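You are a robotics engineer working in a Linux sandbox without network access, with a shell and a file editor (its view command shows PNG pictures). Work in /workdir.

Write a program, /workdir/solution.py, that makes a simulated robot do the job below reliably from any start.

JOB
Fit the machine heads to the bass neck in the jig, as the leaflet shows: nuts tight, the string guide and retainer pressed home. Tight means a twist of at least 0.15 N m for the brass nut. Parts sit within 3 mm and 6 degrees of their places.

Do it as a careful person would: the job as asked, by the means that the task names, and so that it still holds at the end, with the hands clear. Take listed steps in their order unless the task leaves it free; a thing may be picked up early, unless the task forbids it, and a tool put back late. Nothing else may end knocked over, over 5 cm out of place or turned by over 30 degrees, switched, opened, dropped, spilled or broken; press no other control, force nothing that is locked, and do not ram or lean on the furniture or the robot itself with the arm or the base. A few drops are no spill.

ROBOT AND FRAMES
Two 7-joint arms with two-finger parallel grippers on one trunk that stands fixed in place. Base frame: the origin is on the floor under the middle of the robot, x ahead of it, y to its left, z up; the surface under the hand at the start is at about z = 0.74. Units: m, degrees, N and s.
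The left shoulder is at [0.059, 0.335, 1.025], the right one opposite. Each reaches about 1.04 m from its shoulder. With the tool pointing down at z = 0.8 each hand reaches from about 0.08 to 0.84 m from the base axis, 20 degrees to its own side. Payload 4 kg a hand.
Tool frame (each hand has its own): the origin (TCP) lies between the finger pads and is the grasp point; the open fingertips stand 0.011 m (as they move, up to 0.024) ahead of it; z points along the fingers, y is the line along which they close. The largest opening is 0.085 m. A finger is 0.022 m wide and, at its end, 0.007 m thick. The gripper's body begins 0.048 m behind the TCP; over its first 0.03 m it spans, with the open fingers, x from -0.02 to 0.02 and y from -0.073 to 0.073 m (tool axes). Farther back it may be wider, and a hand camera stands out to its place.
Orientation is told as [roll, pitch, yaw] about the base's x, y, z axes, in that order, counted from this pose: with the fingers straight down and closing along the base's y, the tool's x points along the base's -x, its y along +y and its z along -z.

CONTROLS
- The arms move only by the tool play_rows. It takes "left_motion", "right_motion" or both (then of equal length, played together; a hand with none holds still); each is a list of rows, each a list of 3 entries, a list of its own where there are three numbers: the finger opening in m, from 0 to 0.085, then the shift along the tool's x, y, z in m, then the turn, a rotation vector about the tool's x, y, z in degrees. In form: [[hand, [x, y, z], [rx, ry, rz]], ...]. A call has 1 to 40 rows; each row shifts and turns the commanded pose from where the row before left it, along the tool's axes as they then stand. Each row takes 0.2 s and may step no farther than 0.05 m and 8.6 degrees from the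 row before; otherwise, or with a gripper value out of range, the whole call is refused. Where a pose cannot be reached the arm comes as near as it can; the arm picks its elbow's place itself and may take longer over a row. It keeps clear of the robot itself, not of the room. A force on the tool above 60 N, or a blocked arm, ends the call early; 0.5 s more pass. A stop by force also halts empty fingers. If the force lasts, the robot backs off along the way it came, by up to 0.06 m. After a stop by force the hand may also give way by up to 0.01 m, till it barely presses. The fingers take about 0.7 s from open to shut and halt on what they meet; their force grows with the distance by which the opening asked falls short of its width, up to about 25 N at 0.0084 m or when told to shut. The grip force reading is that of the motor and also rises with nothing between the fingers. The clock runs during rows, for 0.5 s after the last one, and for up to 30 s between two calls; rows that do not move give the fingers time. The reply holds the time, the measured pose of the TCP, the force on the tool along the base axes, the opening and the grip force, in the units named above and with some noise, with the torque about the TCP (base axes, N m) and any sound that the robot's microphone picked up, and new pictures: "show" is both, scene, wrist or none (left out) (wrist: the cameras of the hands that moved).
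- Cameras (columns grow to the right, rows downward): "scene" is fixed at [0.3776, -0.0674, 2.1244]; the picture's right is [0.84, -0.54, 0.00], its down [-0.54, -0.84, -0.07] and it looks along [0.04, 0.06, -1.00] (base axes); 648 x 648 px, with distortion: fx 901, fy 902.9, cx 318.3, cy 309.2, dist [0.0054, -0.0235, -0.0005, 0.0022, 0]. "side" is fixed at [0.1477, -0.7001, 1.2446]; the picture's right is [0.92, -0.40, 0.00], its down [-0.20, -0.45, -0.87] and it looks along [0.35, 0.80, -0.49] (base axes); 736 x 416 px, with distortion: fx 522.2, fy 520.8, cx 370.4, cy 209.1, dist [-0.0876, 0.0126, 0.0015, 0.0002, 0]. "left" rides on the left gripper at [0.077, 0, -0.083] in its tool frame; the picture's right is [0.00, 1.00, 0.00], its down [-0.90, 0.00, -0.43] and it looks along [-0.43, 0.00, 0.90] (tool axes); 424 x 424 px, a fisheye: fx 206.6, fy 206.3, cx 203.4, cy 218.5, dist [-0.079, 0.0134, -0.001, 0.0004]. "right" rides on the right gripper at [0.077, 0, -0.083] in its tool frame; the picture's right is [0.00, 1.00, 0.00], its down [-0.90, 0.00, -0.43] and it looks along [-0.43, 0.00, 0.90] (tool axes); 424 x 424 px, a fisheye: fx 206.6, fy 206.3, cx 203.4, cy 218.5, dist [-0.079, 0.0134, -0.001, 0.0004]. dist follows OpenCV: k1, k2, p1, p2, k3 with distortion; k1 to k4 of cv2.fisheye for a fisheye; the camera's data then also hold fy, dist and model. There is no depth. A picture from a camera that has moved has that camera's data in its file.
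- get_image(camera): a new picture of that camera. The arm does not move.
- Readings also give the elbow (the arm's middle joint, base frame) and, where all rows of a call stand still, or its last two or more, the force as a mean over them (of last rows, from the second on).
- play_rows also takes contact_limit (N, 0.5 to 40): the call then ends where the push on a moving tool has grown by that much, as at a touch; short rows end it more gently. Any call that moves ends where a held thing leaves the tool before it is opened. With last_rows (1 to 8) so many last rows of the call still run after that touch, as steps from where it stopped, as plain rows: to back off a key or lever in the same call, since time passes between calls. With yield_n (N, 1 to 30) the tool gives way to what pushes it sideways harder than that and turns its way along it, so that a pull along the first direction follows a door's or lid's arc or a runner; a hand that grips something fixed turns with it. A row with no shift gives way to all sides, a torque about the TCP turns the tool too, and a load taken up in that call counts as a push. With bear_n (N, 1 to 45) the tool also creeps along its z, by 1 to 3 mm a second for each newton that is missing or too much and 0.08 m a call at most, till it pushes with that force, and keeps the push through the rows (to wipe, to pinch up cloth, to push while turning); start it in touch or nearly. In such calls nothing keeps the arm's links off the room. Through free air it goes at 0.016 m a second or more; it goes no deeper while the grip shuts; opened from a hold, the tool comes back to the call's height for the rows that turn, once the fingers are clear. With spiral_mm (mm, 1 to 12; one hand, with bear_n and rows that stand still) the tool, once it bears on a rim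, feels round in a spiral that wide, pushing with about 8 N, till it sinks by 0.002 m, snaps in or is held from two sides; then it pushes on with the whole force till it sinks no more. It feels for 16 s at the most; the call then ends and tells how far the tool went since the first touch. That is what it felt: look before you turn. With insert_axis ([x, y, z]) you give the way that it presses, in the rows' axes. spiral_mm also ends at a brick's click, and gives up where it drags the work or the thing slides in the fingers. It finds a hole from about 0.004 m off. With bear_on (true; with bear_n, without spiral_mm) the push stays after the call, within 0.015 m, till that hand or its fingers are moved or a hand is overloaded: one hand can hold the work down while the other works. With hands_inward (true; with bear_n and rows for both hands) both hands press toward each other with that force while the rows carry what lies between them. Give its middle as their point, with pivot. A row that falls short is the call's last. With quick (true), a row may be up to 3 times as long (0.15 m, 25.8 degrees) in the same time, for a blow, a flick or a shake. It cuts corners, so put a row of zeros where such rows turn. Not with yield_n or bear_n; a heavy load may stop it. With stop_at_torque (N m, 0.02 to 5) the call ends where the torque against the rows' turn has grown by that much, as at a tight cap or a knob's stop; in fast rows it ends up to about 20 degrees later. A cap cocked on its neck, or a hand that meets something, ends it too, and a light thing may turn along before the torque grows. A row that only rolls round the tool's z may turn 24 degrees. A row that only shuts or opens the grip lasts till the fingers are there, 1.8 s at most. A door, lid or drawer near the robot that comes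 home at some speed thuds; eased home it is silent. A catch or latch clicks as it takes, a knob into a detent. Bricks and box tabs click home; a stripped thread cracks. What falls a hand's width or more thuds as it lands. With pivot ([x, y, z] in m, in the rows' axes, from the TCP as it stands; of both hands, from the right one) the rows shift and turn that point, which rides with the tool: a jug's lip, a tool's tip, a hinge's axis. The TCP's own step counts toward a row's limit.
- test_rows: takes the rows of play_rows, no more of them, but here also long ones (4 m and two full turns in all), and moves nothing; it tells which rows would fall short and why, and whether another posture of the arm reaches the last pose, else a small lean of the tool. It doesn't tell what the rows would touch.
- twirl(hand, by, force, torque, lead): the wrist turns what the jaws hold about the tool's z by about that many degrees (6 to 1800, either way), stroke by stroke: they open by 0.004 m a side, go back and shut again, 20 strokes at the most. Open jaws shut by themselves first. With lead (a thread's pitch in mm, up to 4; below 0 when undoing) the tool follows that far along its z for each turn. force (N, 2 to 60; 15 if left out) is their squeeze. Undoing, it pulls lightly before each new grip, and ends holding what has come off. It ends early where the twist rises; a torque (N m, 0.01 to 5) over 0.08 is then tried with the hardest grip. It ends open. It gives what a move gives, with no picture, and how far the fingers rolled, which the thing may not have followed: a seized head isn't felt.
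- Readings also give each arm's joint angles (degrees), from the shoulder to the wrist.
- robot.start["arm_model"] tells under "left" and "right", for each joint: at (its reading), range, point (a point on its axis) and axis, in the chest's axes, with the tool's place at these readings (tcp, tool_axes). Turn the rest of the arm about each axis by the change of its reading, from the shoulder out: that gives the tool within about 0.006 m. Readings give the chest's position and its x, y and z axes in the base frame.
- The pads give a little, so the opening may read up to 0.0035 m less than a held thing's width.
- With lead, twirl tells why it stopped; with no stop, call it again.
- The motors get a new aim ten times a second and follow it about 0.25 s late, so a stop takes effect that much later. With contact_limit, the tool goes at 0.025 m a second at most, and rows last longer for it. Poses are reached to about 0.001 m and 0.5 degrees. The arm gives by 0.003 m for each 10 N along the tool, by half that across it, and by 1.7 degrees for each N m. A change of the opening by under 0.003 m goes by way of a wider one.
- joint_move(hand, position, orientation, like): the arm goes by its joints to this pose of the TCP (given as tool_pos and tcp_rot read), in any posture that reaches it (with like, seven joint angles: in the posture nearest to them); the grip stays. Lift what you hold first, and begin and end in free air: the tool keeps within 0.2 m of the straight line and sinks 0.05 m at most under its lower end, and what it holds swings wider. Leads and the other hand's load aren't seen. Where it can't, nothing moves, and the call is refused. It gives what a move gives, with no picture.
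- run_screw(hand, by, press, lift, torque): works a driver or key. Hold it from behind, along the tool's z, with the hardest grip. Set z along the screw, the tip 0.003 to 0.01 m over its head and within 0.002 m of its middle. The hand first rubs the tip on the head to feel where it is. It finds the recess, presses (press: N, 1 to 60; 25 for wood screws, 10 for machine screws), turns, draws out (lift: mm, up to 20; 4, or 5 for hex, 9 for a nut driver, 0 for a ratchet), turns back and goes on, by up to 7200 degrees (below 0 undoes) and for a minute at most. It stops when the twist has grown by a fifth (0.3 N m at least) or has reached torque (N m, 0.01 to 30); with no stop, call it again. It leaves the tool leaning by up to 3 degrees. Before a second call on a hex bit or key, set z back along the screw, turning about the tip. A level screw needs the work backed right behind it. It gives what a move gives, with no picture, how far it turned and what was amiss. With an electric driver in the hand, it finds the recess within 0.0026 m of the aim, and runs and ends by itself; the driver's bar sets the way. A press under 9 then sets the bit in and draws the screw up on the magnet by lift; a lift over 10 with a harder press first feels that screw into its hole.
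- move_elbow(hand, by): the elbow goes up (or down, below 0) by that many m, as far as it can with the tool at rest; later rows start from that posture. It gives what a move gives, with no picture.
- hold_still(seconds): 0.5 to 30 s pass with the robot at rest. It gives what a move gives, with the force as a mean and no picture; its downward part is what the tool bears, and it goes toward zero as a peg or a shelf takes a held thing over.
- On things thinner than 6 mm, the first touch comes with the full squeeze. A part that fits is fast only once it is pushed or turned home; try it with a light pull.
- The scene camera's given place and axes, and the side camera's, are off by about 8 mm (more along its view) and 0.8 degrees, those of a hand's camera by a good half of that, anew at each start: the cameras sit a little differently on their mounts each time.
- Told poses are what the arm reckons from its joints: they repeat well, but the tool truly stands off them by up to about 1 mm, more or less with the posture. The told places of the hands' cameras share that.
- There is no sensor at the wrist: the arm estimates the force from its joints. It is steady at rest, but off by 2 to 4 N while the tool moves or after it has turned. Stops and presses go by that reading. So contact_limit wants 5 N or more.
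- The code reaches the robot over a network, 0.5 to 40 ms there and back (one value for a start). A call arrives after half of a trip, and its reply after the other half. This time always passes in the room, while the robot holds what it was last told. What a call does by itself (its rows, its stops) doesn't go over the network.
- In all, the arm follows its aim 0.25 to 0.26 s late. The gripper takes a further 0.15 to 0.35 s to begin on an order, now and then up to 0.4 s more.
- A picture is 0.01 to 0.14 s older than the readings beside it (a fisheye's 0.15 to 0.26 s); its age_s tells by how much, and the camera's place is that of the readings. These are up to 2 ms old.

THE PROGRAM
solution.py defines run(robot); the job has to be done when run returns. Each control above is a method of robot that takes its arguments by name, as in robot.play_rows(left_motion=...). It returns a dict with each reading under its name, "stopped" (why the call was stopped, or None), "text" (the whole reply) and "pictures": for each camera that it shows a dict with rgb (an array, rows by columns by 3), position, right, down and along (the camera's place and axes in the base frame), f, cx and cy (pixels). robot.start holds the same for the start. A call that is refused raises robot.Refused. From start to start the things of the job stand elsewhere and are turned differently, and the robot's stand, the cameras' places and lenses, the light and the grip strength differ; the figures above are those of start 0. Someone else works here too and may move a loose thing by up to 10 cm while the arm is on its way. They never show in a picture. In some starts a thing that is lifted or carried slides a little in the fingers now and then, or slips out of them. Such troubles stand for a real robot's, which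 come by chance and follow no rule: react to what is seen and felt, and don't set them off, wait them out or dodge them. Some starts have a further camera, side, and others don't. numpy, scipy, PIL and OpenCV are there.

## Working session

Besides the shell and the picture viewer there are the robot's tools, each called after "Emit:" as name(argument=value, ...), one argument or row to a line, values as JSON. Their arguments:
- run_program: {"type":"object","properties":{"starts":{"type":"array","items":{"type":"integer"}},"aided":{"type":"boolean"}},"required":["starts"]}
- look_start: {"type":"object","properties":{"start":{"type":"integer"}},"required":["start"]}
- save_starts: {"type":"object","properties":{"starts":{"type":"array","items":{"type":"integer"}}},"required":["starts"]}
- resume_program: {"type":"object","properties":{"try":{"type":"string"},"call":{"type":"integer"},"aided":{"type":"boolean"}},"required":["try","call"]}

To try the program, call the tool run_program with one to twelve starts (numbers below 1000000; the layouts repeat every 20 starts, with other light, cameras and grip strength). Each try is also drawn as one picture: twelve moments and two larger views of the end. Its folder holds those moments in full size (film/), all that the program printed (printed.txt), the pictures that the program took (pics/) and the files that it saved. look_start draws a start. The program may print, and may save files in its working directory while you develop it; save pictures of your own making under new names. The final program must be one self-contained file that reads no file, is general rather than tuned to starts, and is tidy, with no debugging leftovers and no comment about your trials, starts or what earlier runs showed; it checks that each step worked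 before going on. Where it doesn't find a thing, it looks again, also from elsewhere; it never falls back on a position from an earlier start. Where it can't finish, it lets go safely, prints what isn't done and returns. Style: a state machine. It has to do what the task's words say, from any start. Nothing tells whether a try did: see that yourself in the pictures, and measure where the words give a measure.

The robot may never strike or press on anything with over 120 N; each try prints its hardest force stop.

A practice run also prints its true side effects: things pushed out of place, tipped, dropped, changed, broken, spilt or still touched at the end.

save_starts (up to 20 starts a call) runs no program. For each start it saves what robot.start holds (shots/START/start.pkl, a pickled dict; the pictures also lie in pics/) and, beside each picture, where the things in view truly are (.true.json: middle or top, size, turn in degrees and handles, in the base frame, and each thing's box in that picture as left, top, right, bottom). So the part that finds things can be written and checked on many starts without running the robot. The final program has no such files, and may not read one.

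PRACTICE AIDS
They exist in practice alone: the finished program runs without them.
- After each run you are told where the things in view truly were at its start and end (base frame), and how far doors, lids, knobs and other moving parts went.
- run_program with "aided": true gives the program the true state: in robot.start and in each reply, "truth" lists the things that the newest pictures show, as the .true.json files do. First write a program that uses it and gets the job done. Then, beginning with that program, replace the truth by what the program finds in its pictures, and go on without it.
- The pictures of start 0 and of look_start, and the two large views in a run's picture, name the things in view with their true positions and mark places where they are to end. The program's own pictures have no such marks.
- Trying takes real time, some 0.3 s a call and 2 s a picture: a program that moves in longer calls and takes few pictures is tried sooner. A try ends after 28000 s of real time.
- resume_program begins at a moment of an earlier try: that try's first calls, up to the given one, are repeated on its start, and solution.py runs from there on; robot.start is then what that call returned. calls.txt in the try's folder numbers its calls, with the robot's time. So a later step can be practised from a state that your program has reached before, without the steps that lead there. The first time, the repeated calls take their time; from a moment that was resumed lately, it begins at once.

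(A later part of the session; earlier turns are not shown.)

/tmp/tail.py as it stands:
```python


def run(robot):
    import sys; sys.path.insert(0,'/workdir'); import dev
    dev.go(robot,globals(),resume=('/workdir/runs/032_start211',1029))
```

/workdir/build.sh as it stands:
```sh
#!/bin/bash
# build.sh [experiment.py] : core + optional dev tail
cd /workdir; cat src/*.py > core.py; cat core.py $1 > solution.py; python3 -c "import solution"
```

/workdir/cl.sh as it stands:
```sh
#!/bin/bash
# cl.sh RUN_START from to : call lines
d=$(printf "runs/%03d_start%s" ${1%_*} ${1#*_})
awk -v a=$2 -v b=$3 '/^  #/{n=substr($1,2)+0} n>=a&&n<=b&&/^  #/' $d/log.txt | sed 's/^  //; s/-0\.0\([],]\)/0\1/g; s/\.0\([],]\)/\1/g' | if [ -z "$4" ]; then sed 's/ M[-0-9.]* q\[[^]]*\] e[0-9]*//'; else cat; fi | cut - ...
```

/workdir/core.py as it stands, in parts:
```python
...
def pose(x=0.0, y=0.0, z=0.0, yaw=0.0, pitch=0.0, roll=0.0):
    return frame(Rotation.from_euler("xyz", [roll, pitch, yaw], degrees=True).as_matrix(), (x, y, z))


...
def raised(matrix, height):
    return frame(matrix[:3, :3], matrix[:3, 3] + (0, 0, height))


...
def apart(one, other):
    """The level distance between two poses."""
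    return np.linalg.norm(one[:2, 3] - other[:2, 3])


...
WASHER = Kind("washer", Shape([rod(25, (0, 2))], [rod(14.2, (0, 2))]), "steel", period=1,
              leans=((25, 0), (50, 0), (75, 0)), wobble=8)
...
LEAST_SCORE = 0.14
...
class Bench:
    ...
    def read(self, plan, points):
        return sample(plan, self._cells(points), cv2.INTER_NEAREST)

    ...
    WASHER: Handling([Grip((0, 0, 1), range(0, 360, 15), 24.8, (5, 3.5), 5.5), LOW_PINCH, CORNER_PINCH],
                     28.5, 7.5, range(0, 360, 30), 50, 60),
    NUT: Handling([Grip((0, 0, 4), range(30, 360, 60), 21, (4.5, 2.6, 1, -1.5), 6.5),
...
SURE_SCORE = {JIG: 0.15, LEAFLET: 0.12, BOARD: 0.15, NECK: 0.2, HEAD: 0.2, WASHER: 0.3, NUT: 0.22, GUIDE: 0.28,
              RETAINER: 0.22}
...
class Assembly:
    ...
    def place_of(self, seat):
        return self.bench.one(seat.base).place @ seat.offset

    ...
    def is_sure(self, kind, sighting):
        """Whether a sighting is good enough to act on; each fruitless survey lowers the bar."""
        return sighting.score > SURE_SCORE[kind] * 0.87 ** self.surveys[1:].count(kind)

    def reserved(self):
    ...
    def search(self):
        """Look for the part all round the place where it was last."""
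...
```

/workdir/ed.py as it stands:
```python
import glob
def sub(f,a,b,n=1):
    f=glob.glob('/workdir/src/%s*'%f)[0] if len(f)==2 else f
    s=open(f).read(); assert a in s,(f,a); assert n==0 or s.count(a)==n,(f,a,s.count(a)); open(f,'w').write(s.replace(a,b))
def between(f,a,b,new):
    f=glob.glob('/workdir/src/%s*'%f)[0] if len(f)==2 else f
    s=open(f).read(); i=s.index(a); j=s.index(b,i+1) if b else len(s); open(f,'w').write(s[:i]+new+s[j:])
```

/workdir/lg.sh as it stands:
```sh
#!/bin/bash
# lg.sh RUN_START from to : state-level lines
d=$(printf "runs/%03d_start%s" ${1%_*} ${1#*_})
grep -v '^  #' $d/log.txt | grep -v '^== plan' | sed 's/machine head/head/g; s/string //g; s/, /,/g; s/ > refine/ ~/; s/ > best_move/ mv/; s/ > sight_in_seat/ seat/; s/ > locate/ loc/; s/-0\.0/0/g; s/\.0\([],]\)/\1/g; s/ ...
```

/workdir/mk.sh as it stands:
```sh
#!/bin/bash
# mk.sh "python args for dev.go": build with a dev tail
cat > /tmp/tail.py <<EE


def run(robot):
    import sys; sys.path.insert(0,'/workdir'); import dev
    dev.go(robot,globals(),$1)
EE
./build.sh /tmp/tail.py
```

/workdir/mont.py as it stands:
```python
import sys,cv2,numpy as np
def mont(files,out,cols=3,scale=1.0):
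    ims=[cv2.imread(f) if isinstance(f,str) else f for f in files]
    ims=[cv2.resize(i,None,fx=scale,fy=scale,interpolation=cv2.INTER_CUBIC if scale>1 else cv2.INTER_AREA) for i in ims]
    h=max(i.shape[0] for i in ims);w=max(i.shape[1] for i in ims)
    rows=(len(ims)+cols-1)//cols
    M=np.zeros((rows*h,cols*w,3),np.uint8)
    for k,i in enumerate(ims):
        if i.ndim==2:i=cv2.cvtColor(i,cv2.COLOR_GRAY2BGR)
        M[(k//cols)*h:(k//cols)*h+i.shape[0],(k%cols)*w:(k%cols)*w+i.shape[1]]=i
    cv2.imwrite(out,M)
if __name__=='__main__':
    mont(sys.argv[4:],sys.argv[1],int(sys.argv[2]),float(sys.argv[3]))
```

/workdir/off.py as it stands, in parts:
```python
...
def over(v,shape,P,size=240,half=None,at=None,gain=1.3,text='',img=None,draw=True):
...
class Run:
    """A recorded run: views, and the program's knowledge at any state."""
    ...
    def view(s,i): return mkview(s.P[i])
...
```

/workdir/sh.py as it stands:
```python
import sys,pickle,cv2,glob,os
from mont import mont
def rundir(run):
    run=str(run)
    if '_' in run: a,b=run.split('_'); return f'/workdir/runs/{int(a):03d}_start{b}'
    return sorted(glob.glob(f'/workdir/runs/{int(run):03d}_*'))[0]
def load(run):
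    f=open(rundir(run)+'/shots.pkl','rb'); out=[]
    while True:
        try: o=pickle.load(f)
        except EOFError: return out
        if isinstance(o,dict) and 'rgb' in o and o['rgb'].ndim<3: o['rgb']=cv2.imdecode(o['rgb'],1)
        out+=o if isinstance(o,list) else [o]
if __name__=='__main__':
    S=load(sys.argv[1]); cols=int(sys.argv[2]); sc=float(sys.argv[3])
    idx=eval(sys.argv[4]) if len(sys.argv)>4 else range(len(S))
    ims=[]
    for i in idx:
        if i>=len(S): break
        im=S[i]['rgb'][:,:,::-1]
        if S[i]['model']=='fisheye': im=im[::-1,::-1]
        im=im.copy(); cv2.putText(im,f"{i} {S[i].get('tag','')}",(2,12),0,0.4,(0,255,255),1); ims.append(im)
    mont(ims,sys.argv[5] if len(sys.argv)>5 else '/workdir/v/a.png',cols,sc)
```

```bash
cd /workdir && ./cl.sh 34_218 401 413; grep "  #[1-8] " runs/034_start218/log.txt | grep -v PIC | cut -c1-230; for f in runs/03[24]*/log.txt; do awk '/^== /{s=($2=="fit"&&$4=="washer");n=0} s&&/feel_to/{n++; z=$0; sub(/.*p\[[^,]*,[^,]*,/,"",z); sub(/\].*/,"",z)} s&&/let_go\/grip/{printf "%s/%d ",z,n}' $f; done; python3 - <<'EOF'
from off import *
R=Run('34_218'); P=pose(561.6,15,48,0)
cv2.imwrite('v/a.png',np.hstack([over(R.view(i),WASHER.shape,P if i>115 else raised(P,25),size=300,half=45 if i>115 else 70,draw=False,text=i) for i in (115,116,118,120)]))
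EOF
```

```text
#401 687s r fit/home_in/move [2] p[561.5,15.3,95.9] r[-0.1,1.1,-135.5] w24.1/24 F[1,0,-2]
#402 691s r fit/feel_to [20, 6] p[562.5,15.7,71.9] r[-0.2,1,-135.5] w24.1/24 F[-2,-1,2] TOUCH
#403 692s r fit/ease_off [2] p[561.7,15.5,74.1] r[-0.1,1.1,-135.5] w24.1/24 F[-2,-1,-2]
#404 693s r fit/home_in/move [2] p[562.8,15.6,74.1] r[-0.1,1.1,-135.5] w24.1/24 F[-2,1,0]
#405 694s r fit/home_in/move [2] p[562.9,15.6,74.1] r[-0.1,1.1,-135] w24.1/24 F[-1,0,0]
#406 695s r fit/home_in/move [2] p[562.8,15.6,74.1] r[-0.1,1.1,-135] w24.1/24 F[-2,1,0]
#407 696s r fit/home_in/move [2] p[562.7,15.6,74.2] r[0.2,1.4,-135.5] w24.1/24 F[0,-1,-1]
#408 696s r fit/home_in/move [2] p[562.7,15.6,74.1] r[0.2,1.4,-135.5] w24.1/24 F[0,-1,-1]
#409 697s r fit/home_in/move [2] p[562.6,14.8,73.1] r[-0.2,1,-135] w24.1/24 F[-1,0,-1]
#410 698s r fit/home_in/move [2] p[562.9,14.8,74.3] r[-0.1,1.1,-135] w24.1/24 F[0,0,1]
#411 700s r fit/feel_to [9, 6] p[562.6,15.5,70.6] r[-0.1,1,-135] w24.1/24 F[-2,-1,0] TOUCH
#412 702s r fit/let_go/grip [2] p[562.6,15.4,70.8] r[0.2,1.4,-135] w35.9/0 F[-2,-1,-3]
#413 703s r let_go/withdraw/rise [3] p[562.3,15.3,107.4] r[0.2,1.5,-135] w35.9/0 F[-2,1,0]
  #1 5s l use/park/move [20] p[500.3,539.6,330.2] r[0.0,0.2,60.0] w85.1/0 F[3,2,3] M-0.36 q[-27,25,-2,70,1,85,145] e667
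  #2 6s r orient/move [4] p[480.1,-300.4,309.9] r[-0.1,-7.9,-10.0] w85.1/0 F[-1,2,0] M0.0 q[127,-34,88,96,41,81,127] e636
  #4 8s r orient/move [10] p[480.0,-100.5,309.7] r[-0.1,-7.8,-10.0] w85.1/0 F[1,1,0] M-0.12 q[167,-36,104,84,42,84,107] e631
  #6 10s r orient/move [10] p[480.9,-46.2,310.2] r[0.2,-8.1,-10.0] w85.1/0 F[-1,1,-1] M-0.24 q[175,-48,90,78,57,97,95] e571 right hand out of reach, approached as far as the arm can: row 3 (row 3: joint 1 at its end (1 is at the s
  #7 11s r recover/grip [2] p[480.8,-46.7,310.3] r[0.1,-8.3,-10.0] w85.1/0 F[1,2,0] M-0.12 q[175,-48,90,78,57,97,95] e571
  #8 12s r recover/withdraw/rise [2] p[481.7,-47.7,320.7] r[0.6,-8.1,-10.6] w85.1/0 F[0,1,-1] M-0.33 q[175,-47,90,77,56,98,95] e574
67.0/1 67.0/3 70.9/1 66.9/1 67.1/1 67.1/1 67.2/1 68.4/1 66.5/1 66.8/1 66.6/1 66.5/1 67.1/3 67.0/3 67.1/1 67.2/3 66.8/1 66.9/1 67.2/1 67.1/1 70.5/2 66.5/1 66.7/1 66.5/3 67.0/1 67.1/1 67.1/1 66.8/1 67.1/1 70.1/1 66.9/1 67.0/1 67.1/3 67.1/1 67.2/1 67.1/1 67.0/1 66.9/1 66.9/1 66.9/1 67.3/1 67.3/1 67.1/1 67.2/3 66.7/3 66.6/3 66.4/1 66.5/3 66.8/3 66.8/1 67.0/1 66.6/1 68.8/1 68.7/1 67.1/1 66.9/1 67.3/1 70.1/1 67.2/1 70.6/2 66.9/1 66.9/1 66.8/1 66.9/1 
```

View /workdir/v/a.png

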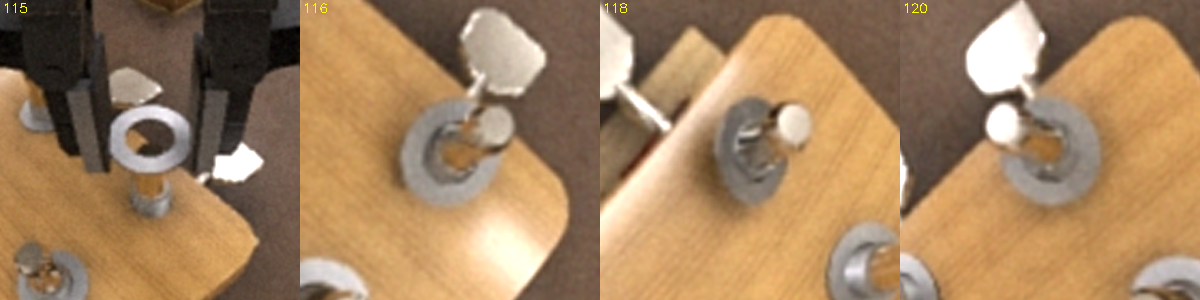

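```bash
cd /workdir && cat > /tmp/s.py <<'EOF'
import re,glob,numpy as np,collections,sys
np.set_printoptions(precision=1,suppress=True,linewidth=200)
P=lambda l:np.array(eval(re.search(r' p(\[.*?\])',l)[1]))
for kind in('washer','nut'):
  rows=[]
  for f in sorted(glob.glob('/workdir/runs/03[24]*/log.txt')):
    L=open(f).read().split('\n== ')
    for b,nx in zip(L,L[1:]):
        w=b.split()
        if w[0]=='fit' and w[2]==kind and 'feel_to' in b:
            ls=b.split('\n'); i=[k for k,l in enumerate(ls) if 'feel_to' in l]; e=[eval(re.search(r'err(\[.*?\])',l)[1]) for l in ls if 'refine' in l and 'err' in l]
            if len(e)<2: continue
            q=np.array(eval(re.search(r'(\[.*?\])',[l for l in ls if 'refine '+kind in l][0])[1]))
            rows.append((len(i),P(ls[i[0]])[2],*(P(ls[i[0]])-P(ls[i[0]-1]))[:2],*e[0][:2],e[1][0],e[1][1]-1.7,ls[i[0]].split()[2]=='r'))
  R=np.array(rows); bad=(R[:,0]>1)|((R[:,1]>68)&(kind=='washer'))
  print(kind,'n z dx dy | part err | neck err | right'); print(R[~bad].mean(0),R[~bad].std(0),(~bad).sum()); print(R[bad])
EOF
python3 /tmp/s.py
```

```text
washer n z dx dy | part err | neck err | right
[ 1.  66.9  0.1  0.2  0.1 -0.  -0.5 -0.   1. ] [0.  0.2 0.4 0.4 0.5 0.6 0.5 0.5 0. ] 45
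[[ 3.  71.   0.1  0.8 -0.4 -0.1 -0.6  0.2  1. ]
 [ 1.  70.9 -0.8 -0.7 -0.4 -0.4 -0.2  0.1  1. ]
 [ 1.  68.4 -0.5 -0.4  0.  -0.4 -0.8  0.6  1. ]
 [ 3.  71.2 -0.1  0.3  0.8 -0.9  0.  -0.6  1. ]
 [ 3.  70.2  0.5  0.6  0.5 -0.6  0.2 -0.2  1. ]
 [ 3.  70.9 -0.2  0.1  0.4 -1.1  0.  -0.8  1. ]
 [ 2.  71.8  0.6  0.5 -0.7 -0.1 -0.3  0.2  1. ]
 [ 3.  71.9  0.1  0.  -0.9  0.4 -0.1  0.   1. ]
 [ 1.  70.1  0.1  0.4 -0.4 -0.3 -0.8  0.4  1. ]
 [ 3.  70.9 -0.8 -0.4  0.4  0.7  0.9  0.8  1. ]
 [ 3.  72.6  0.7  0.8  1.  -0.8  0.5 -1.1  1. ]
 [ 3.  72.   1.  -0.2 -1.1 -0.7 -1.  -0.1  1. ]
 [ 3.  71.4  0.2  0.4  0.2 -0.3 -0.6  0.1  1. ]
 [ 3.  70.6  0.1 -0.3 -0.1 -0.6 -0.  -0.2  1. ]
 [ 3.  72.3  0.1  0.3 -1.4 -0.3 -1.1  0.6  1. ]
 [ 1.  68.8 -0.4 -0.2 -0.1 -1.  -0.2 -0.8  1. ]
 [ 1.  68.7 -0.9 -0.3 -0.2 -0.9 -1.1 -0.5  1. ]
 [ 1.  70.1  0.5  0.7  0.5 -0.   0.1  0.3  1. ]
 [ 2.  71.9  1.   0.4  0.4  0.1  0.1  0.4  1. ]]
nut n z dx dy | part err | neck err | right
[ 1.  76.1 -0.2 -0.   0.1 -0.1  0.8 -0.   0.6] [0.  1.  0.5 0.4 0.6 0.6 1.1 0.5 0.5] 60
[]
```

```bash
cd /workdir && cat > /tmp/e.py <<'EOF'
from ed import *
sub('60','28.5, 7.5, range','28.5, 6.5, range')
sub('70','''        """Whether a sighting is good enough to act on; each fruitless survey lowers the bar."""
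        return sighting.score > SURE_SCORE[kind] * 0.87 ** self.surveys[1:].count(kind)
''','''        """Whether a sighting is good enough to act on. Each fruitless survey lowers the bar, and it is
        low for a part that has stuck fast at its seat."""
        if kind is self.seat.kind and kind.small and apart(sighting.place, self.place_of(self.seat)) < 4:
            return sighting.score > LEAST_SCORE
        return sighting.score > SURE_SCORE[kind] * 0.87 ** self.surveys[1:].count(kind)
''')
EOF
python3 - < /tmp/e.py; ./mk.sh "resume=('/workdir/runs/034_start218',423),until=9"
```

```text
(no output)
```

Emit:
resume_program(
  try="034_start218",
  call=423,
  aided=true,
)

```text
start 218: the program ran to its end; ended at 770 s after 33 calls; force stops 0; side effects: none; picture: runs/035_start218/film.png
truly, at the start (base frame, m): machine head middle [0.552, 0.096, 0.77], turned -154.0 degrees; machine head middle [0.448, 0.056, 0.77], turned 130.0 degrees; machine head middle [0.591, 0.205, 0.77], turned -94.0 degrees; machine head middle [0.683, -0.029, 0.77], turned -19.0 degrees; bass neck middle [0.411, -0.262, 0.774], turned -87.0 degrees; washer middle [0.706, -0.17, 0.758], turned -90.0 degrees; washer middle [0.706, -0.224, 0.758], turned -90.0 degrees; washer middle [0.706, -0.278, 0.758], turned -90.0 degrees; washer middle [0.706, -0.332, 0.758], turned -90.0 degrees; brass nut middle [0.666, -0.472, 0.744], turned -145.0 degrees; brass nut middle [0.612, -0.198, 0.751], turned 175.0 degrees; brass nut middle [0.558, -0.439, 0.744], turned 109.0 degrees; brass nut middle [0.502, -0.206, 0.744], turned 151.0 degrees; white string guide middle [0.682, 0.163, 0.745], turned -95.0 degrees; black string retainer middle [0.518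, -0.301, 0.75], turned -37.0 degrees; cork neck cradle middle [0.411, -0.261, 0.751], turned -87.0 degrees
truly, at the end (base frame, m): machine head middle [0.631, 0.015, 0.782], turned 90.0 degrees; machine head middle [0.54, -0.048, 0.782], turned -90.0 degrees; machine head middle [0.539, 0.016, 0.782], turned -90.0 degrees; machine head middle [0.631, -0.049, 0.782], turned 90.0 degrees; bass neck middle [0.585, -0.196, 0.78], turned -90.0 degrees; washer middle [0.609, -0.048, 0.784], turned -78.0 degrees; washer middle [0.609, 0.015, 0.784], turned -65.0 degrees; washer middle [0.561, -0.048, 0.784], turned -47.0 degrees; washer middle [0.561, 0.016, 0.784], turned -63.0 degrees; brass nut middle [0.666, -0.472, 0.744], turned -145.0 degrees; brass nut middle [0.438, 0.068, 0.744], turned -120.0 degrees; brass nut middle [0.507, 0.109, 0.744], turned -180.0 degrees; brass nut middle [0.502, -0.206, 0.744], turned 151.0 degrees; white string guide middle [0.682, 0.163, 0.745], turned -95.0 degrees; black string retainer middle [0.518, -0.301, 0.75], turned -37.0 degrees; red patch plug middle [0.56, 0.557, 0.747], turned -90.0 degrees
done 9 of 15; setbacks 0
```

```bash
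cd /workdir && ./lg.sh 35_218 1 36 150
```

```text
== locate washer8 washer #0 pic0 715s
 loc washer [561.6,14.7,48.5,54.6,25.6] 0.28=0.37*0.76 err[-0.1,-0.1,0.4] t26
 loc washer [561.7,14.9,48.6,1.3,26.6] 0.26=0.38*0.68 err[0.1,0,0.4] t26
 mv right cost 2.6/3.8 w24/35 [566.4,15.8,70.6,16.1,11.6] -> [556.5,14.1,71.4,14.8,15]
== pick washer8 washer #8 pic4 729s
 ~ washer [561.4,15.1,48.6,1.3,26.6] 0.28=0.42*0.68 err[-0.1,0.3,0.4] t26 d[-0.2,0.2,0,0,0,0]
== fit washer8 washer #21 pic5 750s
 ~ washer [561.3,15.3,80.3,-0.1,1.7] 0.37=0.51*0.73 err[0.3,0.3,0.3] t3 d[0.1,0,-0.2,0.3,-1.5,0]
 ~ neck [585.7,-16.6,28,-90.2,0] 0.29=0.46*0.63 err[0.2,2.1,0.5] t0 d[-0.1,0,0,0,0,0.1]
== check washer8 washer #28 pic6 761s
 seat washer [560.9,16.1,43.1,-89.5,0] 0.36=0.48*0.75 err[-0.1,0.1,0.1] t0 off[-0.9,0.7,0,0,0,0.7]
== finish nut9 washer #32 pic8 765s
SAY Not done: nut,nut,nut,nut,guide,retainer.
```

```bash
cd /workdir && ls && cat build.sh && wc -l src/*.py && awk 'length>120{print FILENAME": "FNR": "length}' src/*.py | head -50; python3 -m pyflakes --version
```

```text
__pycache__
_s.py
_s2.py
ba.py
ba0.py
ba1.py
br.sh
build.sh
c1.py
c2.py
cam0.py
carries.py
cl.sh
core.py
dev.py
drp.py
ed.py
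ev.sh
ex
j1.py
j2.py
j3.py
j4.py
lg.sh
m1.py
mk.sh
mont.py
off.py
pics
rt.py
runs
sh.py
shots
smoke.py
solution.py
src
src_old
start0
t1.py
t2.py
t3.py
t4.py
t5.py
t6.py
t7.py
t8.py
top.py
tr.py
track.py
tv.py
tw.py
two.sh
v
xlib.py
z1.py
z2.py
z3.py
#!/bin/bash
# build.sh [experiment.py] : core + optional dev tail
cd /workdir; cat src/*.py > core.py; cat core.py $1 > solution.py; python3 -c "import solution" 
   95 src/10_base.py
   91 src/15_shape.py
  143 src/20_view.py
  120 src/25_kinds.py
   81 src/30_fit.py
  206 src/35_find.py
  175 src/40_bench.py
  203 src/50_arm.py
  294 src/60_plan.py
  536 src/70_job.py
 1944 total
src/25_kinds.py: 33: 122
src/35_find.py: 75: 123
src/35_find.py: 189: 122
src/40_bench.py: 29: 121
src/40_bench.py: 69: 121
src/40_bench.py: 168: 121
src/50_arm.py: 195: 127
src/60_plan.py: 221: 124
src/60_plan.py: 289: 125
src/70_job.py: 227: 122
src/70_job.py: 289: 121
src/70_job.py: 434: 123
python3.13: No module named pyflakes
```

```bash
cd /workdir && cat src/10_base.py src/15_shape.py src/20_view.py src/25_kinds.py
```

```text
"""Fit the machine heads to the bass neck in the jig.

The job runs as a state machine (class Assembly, at the end) in the order of the
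leaflet: machine heads, neck, washers, nuts, string guide, string retainer.

Lengths are in mm and angles in degrees. The bench frame is the base frame with
z = 0 on the bench top. A hand's frame is its tool frame turned so that z points
up the wrist and x away from the camera. Poses are 4 x 4 matrices.
"""
from dataclasses import dataclass
from enum import Enum, auto
from functools import cached_property, lru_cache
from itertools import product

import cv2
import numpy as np
from scipy import ndimage
from scipy.spatial import cKDTree
from scipy.spatial.transform import Rotation

BENCH_ORIGIN = np.array([0.0, 0.0, 740.0])


class Setback(Exception):
    """A step did not work and has to be begun again."""


# ---------------------------------------------------------------- geometry

def pose(x=0.0, y=0.0, z=0.0, yaw=0.0, pitch=0.0, roll=0.0):
    return frame(Rotation.from_euler("xyz", [roll, pitch, yaw], degrees=True).as_matrix(), (x, y, z))


def frame(axes, origin):
    matrix = np.eye(4)
    matrix[:3, :3] = axes
    matrix[:3, 3] = origin
    return matrix


def inverse(matrix):
    return frame(matrix[:3, :3].T, -matrix[:3, :3].T @ matrix[:3, 3])


def apply(matrix, points):
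    return np.asarray(points, float) @ matrix[:3, :3].T + matrix[:3, 3]


def turn(vector):
    """The rotation matrix of a rotation vector in degrees."""
    return cv2.Rodrigues(np.radians(np.asarray(vector, float)))[0]


def turn_vector(axes):
    return Rotation.from_matrix(axes).as_rotvec(degrees=True)


def nudged(matrix, change):
    """The pose shifted by change[:3] and turned in place by change[3:], in the outer frame."""
    return frame(turn(change[3:]) @ matrix[:3, :3], matrix[:3, 3] + change[:3])


def change_between(start, end):
    return np.r_[end[:3, 3] - start[:3, 3], turn_vector(end[:3, :3] @ start[:3, :3].T)]


def raised(matrix, height):
    return frame(matrix[:3, :3], matrix[:3, 3] + (0, 0, height))


def at_height(matrix, z):
    return raised(matrix, z - matrix[2, 3])


def yaw_of(matrix):
    return np.degrees(np.arctan2(matrix[1, 0] - matrix[0, 1], matrix[0, 0] + matrix[1, 1]))


def tilt_of(matrix):
    return np.degrees(np.arccos(np.clip(matrix[2, 2], -1, 1)))


def apart(one, other):
    """The level distance between two poses."""
    return np.linalg.norm(one[:2, 3] - other[:2, 3])


def wrap(angle, period=360.0):
    return (angle + period / 2) % period - period / 2


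def unit(vectors):
    return vectors / (np.linalg.norm(vectors, axis=-1, keepdims=True) + 1e-12)


# ---------------------------------------------------------------- shapes

class Solid:
    """A convex prism: an anticlockwise outline drawn out from z[0] to z[1], in the frame `place`."""

    def __init__(self, outline, z, place=np.eye(4)):
        self.outline, self.z, self.place = np.asarray(outline, float), z, place
        along = unit(np.roll(self.outline, -1, 0) - self.outline)
        self.rims = apply(place, [np.c_[self.outline, np.full(len(along), level)] for level in z])
        self.sides = np.c_[along[:, 1], -along[:, 0], np.zeros(len(along))] @ place[:3, :3].T
        self.ends = np.outer((-1, 1), place[:3, 2])
        self.normals = np.unique(np.r_[self.sides, self.ends, [(0, 0, 1)]], axis=0)
        self.levels = (self.rims @ self.normals.T).max((0, 1))

    def moved(self, matrix):
        return Solid(self.outline, self.z, matrix @ self.place)

    def upper_corners(self, up):
        """The corners of the faces that look upward."""
        sides = self.sides @ up > 0.3
        return self.rims[(self.ends @ up > 0.3)[:, None] | sides | np.roll(sides, 1)]

    def edges(self, outward=1):
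        """Each edge as its two ends and the normals of its two faces, as long as the faces are wide."""
        sides = outward * self.sides
        lengths = np.linalg.norm(np.roll(self.outline, -1, 0) - self.outline, axis=1)
        for i in range(len(sides)):
            yield self.rims[0, i], self.rims[1, i], sides[i - 1] * lengths[i - 1], sides[i] * lengths[i]
            for rim, end in zip(self.rims, self.ends):
                yield rim[i - 1], rim[i], sides[i - 1] * np.ptp(self.z), end * np.ptp(rim @ sides[i - 1])


def block(x, y, z):
    return Solid([(x[0], y[0]), (x[1], y[0]), (x[1], y[1]), (x[0], y[1])], z)


def rod(diameter, z, x=0.0, y=0.0, sides=20):
    angles = (np.arange(sides) + 0.5) * 2 * np.pi / sides
    radius = diameter / 2 / np.cos(np.pi / sides)
    return Solid(np.c_[x + radius * np.cos(angles), y + radius * np.sin(angles)], z)


class Shape:
    """Solids with holes through them, and points all along their edges."""

    def __init__(self, solids, holes=(), spacing=1.5):
        self.solids, self.holes = list(solids), list(holes)
        self.normals = np.concatenate([solid.normals for solid in self.solids])
        self.levels = np.concatenate([solid.levels for solid in self.solids])
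        self.first_faces = np.cumsum([0] + [len(solid.levels) for solid in self.solids[:-1]])
        samples = []
        for solid in self.solids + self.holes:
            for start, end, *faces in solid.edges(-1 if solid in self.holes else 1):
                count = max(1, round(np.linalg.norm(end - start) / spacing))
                sample = np.tile([start, unit(end - start), *faces], (count, 1, 1))
                sample[:, 0] += np.outer((np.arange(count) + 0.5) / count, end - start)
                samples.append(sample)
        samples = np.concatenate(samples)
        self.points, self.tangents, self.faces = samples[:, 0], samples[:, 1], samples[:, 2:]
        self.sharp = unit(self.faces).prod(1).sum(1) < 0.6
        self.low, self.high = self.points.min(0), self.points.max(0)
        self.middle, self.radius = (self.low + self.high) / 2, np.linalg.norm(self.high - self.low) / 2

    def distance(self, points):
        """How far points lie outside, at the least; below 0 inside."""
        distance = np.maximum(self.low - points, points - self.high).max(1)
        near = distance < 25
        heights = points[near] @ self.normals.T - self.levels
        distance[near] = np.maximum.reduceat(heights, self.first_faces, 1).min(1)
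        return distance

    def entry(self, starts, ends):
        """At what share of its length each line from a start to an end enters the shape; infinite if never."""
        outside = starts @ self.normals.T - self.levels + 0.2
        slope = (ends - starts) @ self.normals.T + 1e-9
        shares = -outside / slope
        enter = np.maximum.reduceat(np.where(slope < 0, shares, 0), self.first_faces, 1)
        leave = np.minimum.reduceat(np.where(slope > 0, shares, np.inf), self.first_faces, 1)
        return np.where(enter < leave, enter, np.inf).min(1)

    def edges_seen_from(self, eye):
        """The edge points in sight: their indices, which of them lie on the outline, and the angle in
        radians that the narrower face beside each takes up."""
        rays = eye - self.points
        facing = (self.faces * rays[:, None]).sum(2) / (rays ** 2).sum(1, keepdims=True)
        least, most = facing.min(1), facing.max(1)
        index = np.flatnonzero((most > 0) & ((least <= 0) | self.sharp))
        index = index[self.entry(eye[None], self.points[index]) > 1]
        return index, least[index] <= 0, np.where(self.sharp, np.where(least > 0, least, most), 1)[index]


# ---------------------------------------------------------------- the gripper's shape

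WIDE_OPEN = 85.0
CAMERA_IN_HAND = np.array([-77.0, 0.0, 83.0])


def tip_depth(opening):
    """How far the fingertips stand below the hand's origin; they swing on links of 57 mm."""
    return np.sqrt(57.15 ** 2 - (opening / 2 - 5.5) ** 2) - 32.95


def finger_solids(opening):
    inner, tip = opening / 2, -tip_depth(opening)
    one = [block((-11, 11), (inner, inner + 7.5), (tip, tip + 18)),
           block((-11, 11), (inner, inner + 14), (tip + 18, tip + 38)),
           block((-19.5, 19.5), (inner + 1, inner + 14), (tip + 38, tip + 60)),
           block((-14, 14), (inner + 14, inner + 32), (tip + 43, 60))]
    return one + [solid.moved(pose(yaw=180)) for solid in one]


PALM = [block((-20, 20), (-66, 66), (48, 90)), block((-38, 38), (-42, 42), (62, 140))]
WRIST = [block((-102, -55), (-18, 18), (72, 125)), block((-100, 47), (-47, 47), (140, 230))]


@lru_cache(maxsize=None)
def gripper_shape(opening):
    return Shape(finger_solids(opening) + PALM + WRIST, spacing=3)


# ---------------------------------------------------------------- pictures

# Brightness, redness and yellowness: log ratios to the bench's own colour in the same picture.
MATERIALS = {
    "bench": ((-0.7, 0.35), (-0.08, 0.08), (-0.14, 0.14)),
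    "wood": ((0.4, 9), (-0.22, 0.16), (0.14, 0.52)),
    "green": ((-0.6, 0.7), (-9, -0.38), (-0.2, 0.2)),
    "brass": ((-1.3, 9), (-0.28, 0.3), (0.52, 9)),
    "steel": ((-0.1, 9), (-0.32, -0.07), (-0.3, 0.21)),
    "mirror": ((-9, 9), (-0.36, 0.14), (-0.4, 0.42)),
    "white": ((0.6, 9), (-0.32, -0.1), (-0.2, 0.2)),
    "black": ((-9, -1.2), (-0.4, 0.3), (-9, 0.2)),
    "gloss": ((-9, 0.35), (-0.38, -0.02), (-9, -0.19)),
}
COLOUR_BLUR = np.array([0.25, 0.07, 0.1], np.float32)
BENCH_COLOUR = ((3.6, 4.8), (0.12, 0.36), (0.9, 1.27))


def told_camera_pose(picture):
    u, _, vt = np.linalg.svd(np.stack([picture["right"], picture["down"], picture["along"]], 1))
    return frame(u @ vt, np.asarray(picture["position"]) * 1000 - BENCH_ORIGIN)


def sample(image, pixels, interpolation=cv2.INTER_LINEAR):
    pixels = np.asarray(pixels, np.float32)
    if not pixels.size:
        return np.zeros(pixels.shape[:-1] + image.shape[2:])
    grid = pixels.reshape(-1, *pixels.shape[-2:])
    values = cv2.remap(np.asarray(image, np.float32), grid, None, interpolation, borderMode=cv2.BORDER_CONSTANT)
    return values.reshape(pixels.shape[:-1] + image.shape[2:])


def paint(mask, pixels, value):
    """Fill the convex hull of some pixels."""
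    corners = np.round(np.clip(pixels.reshape(-1, 2), -2000, 2000) * 16).astype(np.int32)
    return cv2.fillConvexPoly(mask, cv2.convexHull(corners), value, shift=4)


def tones_of(rgb):
    red, green, blue = np.moveaxis(np.log(cv2.GaussianBlur(rgb.astype(np.float32), (0, 0), 0.6) + 4), 2, 0)
    return np.stack([green, red - green, 1.2 * green - blue], -1)


class View:
    """A picture from a hand's fisheye camera, with the hand's pose and opening."""

    def __init__(self, picture, hand, mount, opening):
        self.rgb = np.asarray(picture["rgb"], np.uint8)
        self.hand = hand
        self.camera = hand @ mount
        self.opening = opening
        self.focal = np.array([picture["f"], picture.get("fy", picture["f"])])
        self.centre = np.array([picture["cx"], picture["cy"]])
        self.lens = np.r_[1.0, picture.get("dist", ())][4::-1]
        self.likenesses = {}

    @property
    def eye(self):
        return self.camera[:3, 3]

    def project(self, points):
        local = (np.asarray(points, float) - self.eye) @ self.camera[:3, :3]
        radius = np.hypot(local[..., 0], local[..., 1]) + 1e-9
        angle = np.arctan2(radius, local[..., 2])
        scale = angle * np.polyval(self.lens, np.minimum(angle, 1.4) ** 2) / radius
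        return local[..., :2] * scale[..., None] * self.focal + self.centre

    @cached_property
    def open_area(self):
        """1 where the picture shows the room, 0 on the lens's rim and the gripper."""
        rows, columns = np.indices(self.rgb.shape[:2])
        mask = (np.hypot(columns - self.centre[0], rows - self.centre[1]) < 0.98 * self.focal[0]).astype(np.uint8)
        for solid in finger_solids(self.opening) + PALM:
            paint(mask, self.project(apply(self.hand, solid.rims)), 0)
        return cv2.erode(mask, np.ones((3, 3)))

    def leave_out(self, thing):
        """Take no more notice of the pixels that a thing covers."""
        points = apply(thing.place, thing.kind.shape.points)
        ahead = points[unit(points - self.eye) @ self.camera[:3, 2] > 0.3]
        if len(ahead):
            paint(self.open_area, self.project(ahead), 0)
            self.likenesses.clear()

    def sees(self, points):
        return sample(self.open_area, self.project(points)) > 0.99

    @cached_property
    def bench_tone(self):
        tones = tones_of(self.rgb)[self.open_area > 0][::7]
        low, high = np.transpose(BENCH_COLOUR)
        brown = tones[((tones > low) & (tones < high)).all(1)]
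        return np.median(brown, 0) if len(brown) > 100 else (low + high) / 2

    def _within(self, tones, material):
        low, high = np.float32(np.transpose(MATERIALS[material]) + self.bench_tone)
        return np.clip(0.5 + np.minimum(tones - low, high - tones) / COLOUR_BLUR, 0, 1).prod(2)

    def likeness(self, material):
        """For each pixel, from 0 to 1, how much it looks like the material. Steel mirrors the room,
        so whatever dull colour stands out from its surroundings may be steel too; black may shine grey."""
        if material not in self.likenesses:
            tones = tones_of(self.rgb)
            likeness = self._within(tones, material)
            if material == "steel":
                standing_out = np.linalg.norm((tones - tones_of(cv2.medianBlur(self.rgb, 55))) / COLOUR_BLUR, axis=2)
                dull = self._within(tones, "mirror") - self._within(tones, "bench") - self._within(tones, "wood") / 2
                likeness = np.maximum(likeness, np.clip(standing_out - 1.2, 0, 0.75) * dull)
            if material == "black":
                likeness = np.maximum(likeness, self._within(tones, "gloss"))
            self.likenesses[material] = np.uint8(255 * likeness * self.open_area)
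        return self.likenesses[material] / np.float32(255)


# ---------------------------------------------------------------- the things of the job

@dataclass(eq=False)
class Kind:
    """A sort of thing. It is found by the material of its first `marked` solids, on a grid of `grain` mm.
    It looks the same after a turn of `period` about its z. `rests` are the ways it lies by itself when
    not upright, as pitch and roll, and `leans` further ways it may lie against something. `polished` lists
    the solids whose sides mirror the bench, each with how far its upper faces can be trusted not to."""
    name: str
    shape: Shape
    material: str
    marked: int = 1
    grain: float = 1.0
    period: float = 360.0
    rests: tuple = ()
    leans: tuple = ()
    wobble: float = 0.0
    polished: dict = None

    @property
    def small(self):
        return self.shape.radius < 60

    @cached_property
    def marker(self):
        return Shape(self.shape.solids[:self.marked], spacing=3 * self.grain)

    @cached_property
    def attitudes(self):
        """For each way of lying, upright first, the attitudes all round the vertical."""
        step = min(20.0, np.degrees(4.5 * self.grain / self.marker.radius))
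        turns = [(self.period, (0, 0))] + [(360, tilt) for tilt in self.rests + self.leans]
        return [[pose(0, 0, 0, yaw, *tilt)[:3, :3] for yaw in np.arange(0, period - 0.1, period / np.ceil(period / step))]
                for period, tilt in turns]


POSTS = [(32, 24), (-32, 24), (32, -24), (-32, -24)]
RIBS = [pose(x, -21.5, 17) for x in (-42, 12, 66, 120)]
PLATE_TOP = 12.0
GEARBOX_HEIGHT = 16.0
HEADSTOCK_TOP = 15.0
FRETBOARD_TOP = 25.0
PIN_HOLE_X = 70.0
SLOT_X = 98.4


def neck_section(start, end, z):
    widths = np.interp((start, end), (88, 427), (22.2, 27.6))
    return Solid([(start, -widths[0]), (end, -widths[1]), (end, widths[1]), (start, widths[0])], z)


POCKET_WALL = Solid([(14.45, 12), (18.9, 12), (18.2, 17)], (-14.7, 14.7), pose(roll=90))
JIG = Kind("jig", Shape(
    [block((-67, 78), (-55, 55), (0, PLATE_TOP)), block((78, 300), (-20, 20), (0, PLATE_TOP)),
     block((298, 338), (-32, 32), (0, 28))]
    + [POCKET_WALL.moved(pose(x, y, yaw=yaw)) for x, y in POSTS for yaw in (0, 90, 180, 270)], spacing=3),
    "wood", marked=2, grain=3)
LEAFLET = Kind("leaflet", Shape(
    [block(x, (-210, 210), (-1, 0)).moved(pose(z=1, pitch=-54)) for x in ((0, 40), (0, 327))], spacing=6),
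    "white", grain=5)
BOARD = Kind("washer board", Shape(
    [block((-140, 140), (-40, 40), (0, 10))] + [block((-3, 3), (-17, 17), (-7, 0)).moved(rib) for rib in RIBS],
    spacing=3), "green", grain=3, period=180)
CRADLE = Kind("cradle", Shape([block((12, 342), (-30, 30), (0, 22))], spacing=3), "wood")
NECK = Kind("neck", Shape(
    [Solid([(-72.5, -32.6), (-68.5, -39.5), (-62, -42), (57.6, -42), (88.6, -23), (88.6, 23), (57.6, 42),
            (-49.5, 42), (-57.6, 39.8), (-64.6, 33.3), (-67.8, 24.5)], (0, HEADSTOCK_TOP)),
     neck_section(86, 427, (0, 19)), neck_section(90, 95.3, (5, FRETBOARD_TOP)),
     neck_section(101.5, 427, (5, FRETBOARD_TOP))],
    [rod(14.7, (0, HEADSTOCK_TOP), x, y) for x, y in POSTS] + [rod(4.1, (5, HEADSTOCK_TOP), PIN_HOLE_X)]
    + [rod(6.2, (20, FRETBOARD_TOP), x) for x in (172.9, 223.2, 268, 307.9, 359.8, 403.4)], spacing=3),
    "wood", grain=2, wobble=4)
HEAD = Kind("machine head", Shape(
    [block((-13.5, 13.5), (-13.5, 13.5), (0, 14.3)), rod(13.6, (10, 40.8)),
     Solid([(34.2, -4.3), (40.2, -12.7), (53.9, -14.5), (58, -11.8), (57.8, 9.4), (51.9, 14.2), (40.2, 12.7),
            (34.2, 4.3)], (7.9, 11.8)),
     rod(4, (10, 38), sides=12).moved(pose(z=9.9, pitch=90)), rod(10, (30, 59.2))]),
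    "steel", marked=4, grain=1.5, rests=((0, 90), (0, -90), (-90, 0), (0, 102), (0, -102), (-102, 0), (138, 0)),
    leans=((22, 0), (-25, 0), (0, 28), (0, -28), (0, 58), (0, -58), (-58, 0)), wobble=8, polished={0: 1, 2: 0.3, 3: 1})
THREAD = np.array([(0, 0, z) for z in range(18, 39, 4)])
WASHER = Kind("washer", Shape([rod(25, (0, 2))], [rod(14.2, (0, 2))]), "steel", period=1,
              leans=((25, 0), (50, 0), (75, 0)), wobble=8)
NUT = Kind("nut", Shape([rod(21.2, (0, 8), sides=6)], [rod(13.9, (0, 8))], spacing=1), "brass", period=60,
           rests=((90, 0),), leans=((30, 0), (0, 30), (55, 0), (0, 55)), wobble=10)
GUIDE = Kind("string guide", Shape([block((-2.8, 2.8), (-22.2, 22.2), (0, 10.3))], spacing=1), "white", period=180,
             rests=((90, 0),), wobble=6)
NOTCHES = np.array(list(product((-1.5, 0, 1.5), (-16.5, -5.5, 5.5, 16.5), (9.6,))))
RETAINER = Kind("string retainer", Shape([rod(16.6, (12, 19)), rod(9, (8.3, 14)), rod(4, (0, 10), sides=12)]),
                "black", marked=2, period=1, rests=((59, 0), (90, 0), (180, 0)), wobble=8)


@dataclass(eq=False)
class Thing:
    kind: Kind
    place: np.ndarray

    @property
    def middle(self):
        return apply(self.place, self.kind.marker.middle)

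    def distance(self, points):
        return self.kind.shape.distance(apply(inverse(self.place), points))

    def gap_to(self, other):
        """How far apart two things look from above."""
        pairs = [[apply(thing.place, thing.kind.shape.points)[:, :2], thing] for thing in (self, other)]
        if any(thing.tops(spots).any() for (spots, _), (_, thing) in zip(pairs, pairs[::-1])):
            return 0.0
        return cKDTree(pairs[0][0]).query(pairs[1][0])[0].min()

    def hides(self, eye, points):
        own = inverse(self.place)
        return self.kind.shape.entry(apply(own, [eye]), apply(own, points)) < 1

    def tops(self, spots):
        """Its height over spots on the bench; 0 beside it."""
        ends = [apply(inverse(self.place), np.c_[spots, np.full(len(spots), z)]) for z in (300, 0)]
        return np.maximum(300.2 - 300 * self.kind.shape.entry(*ends), 0)
```

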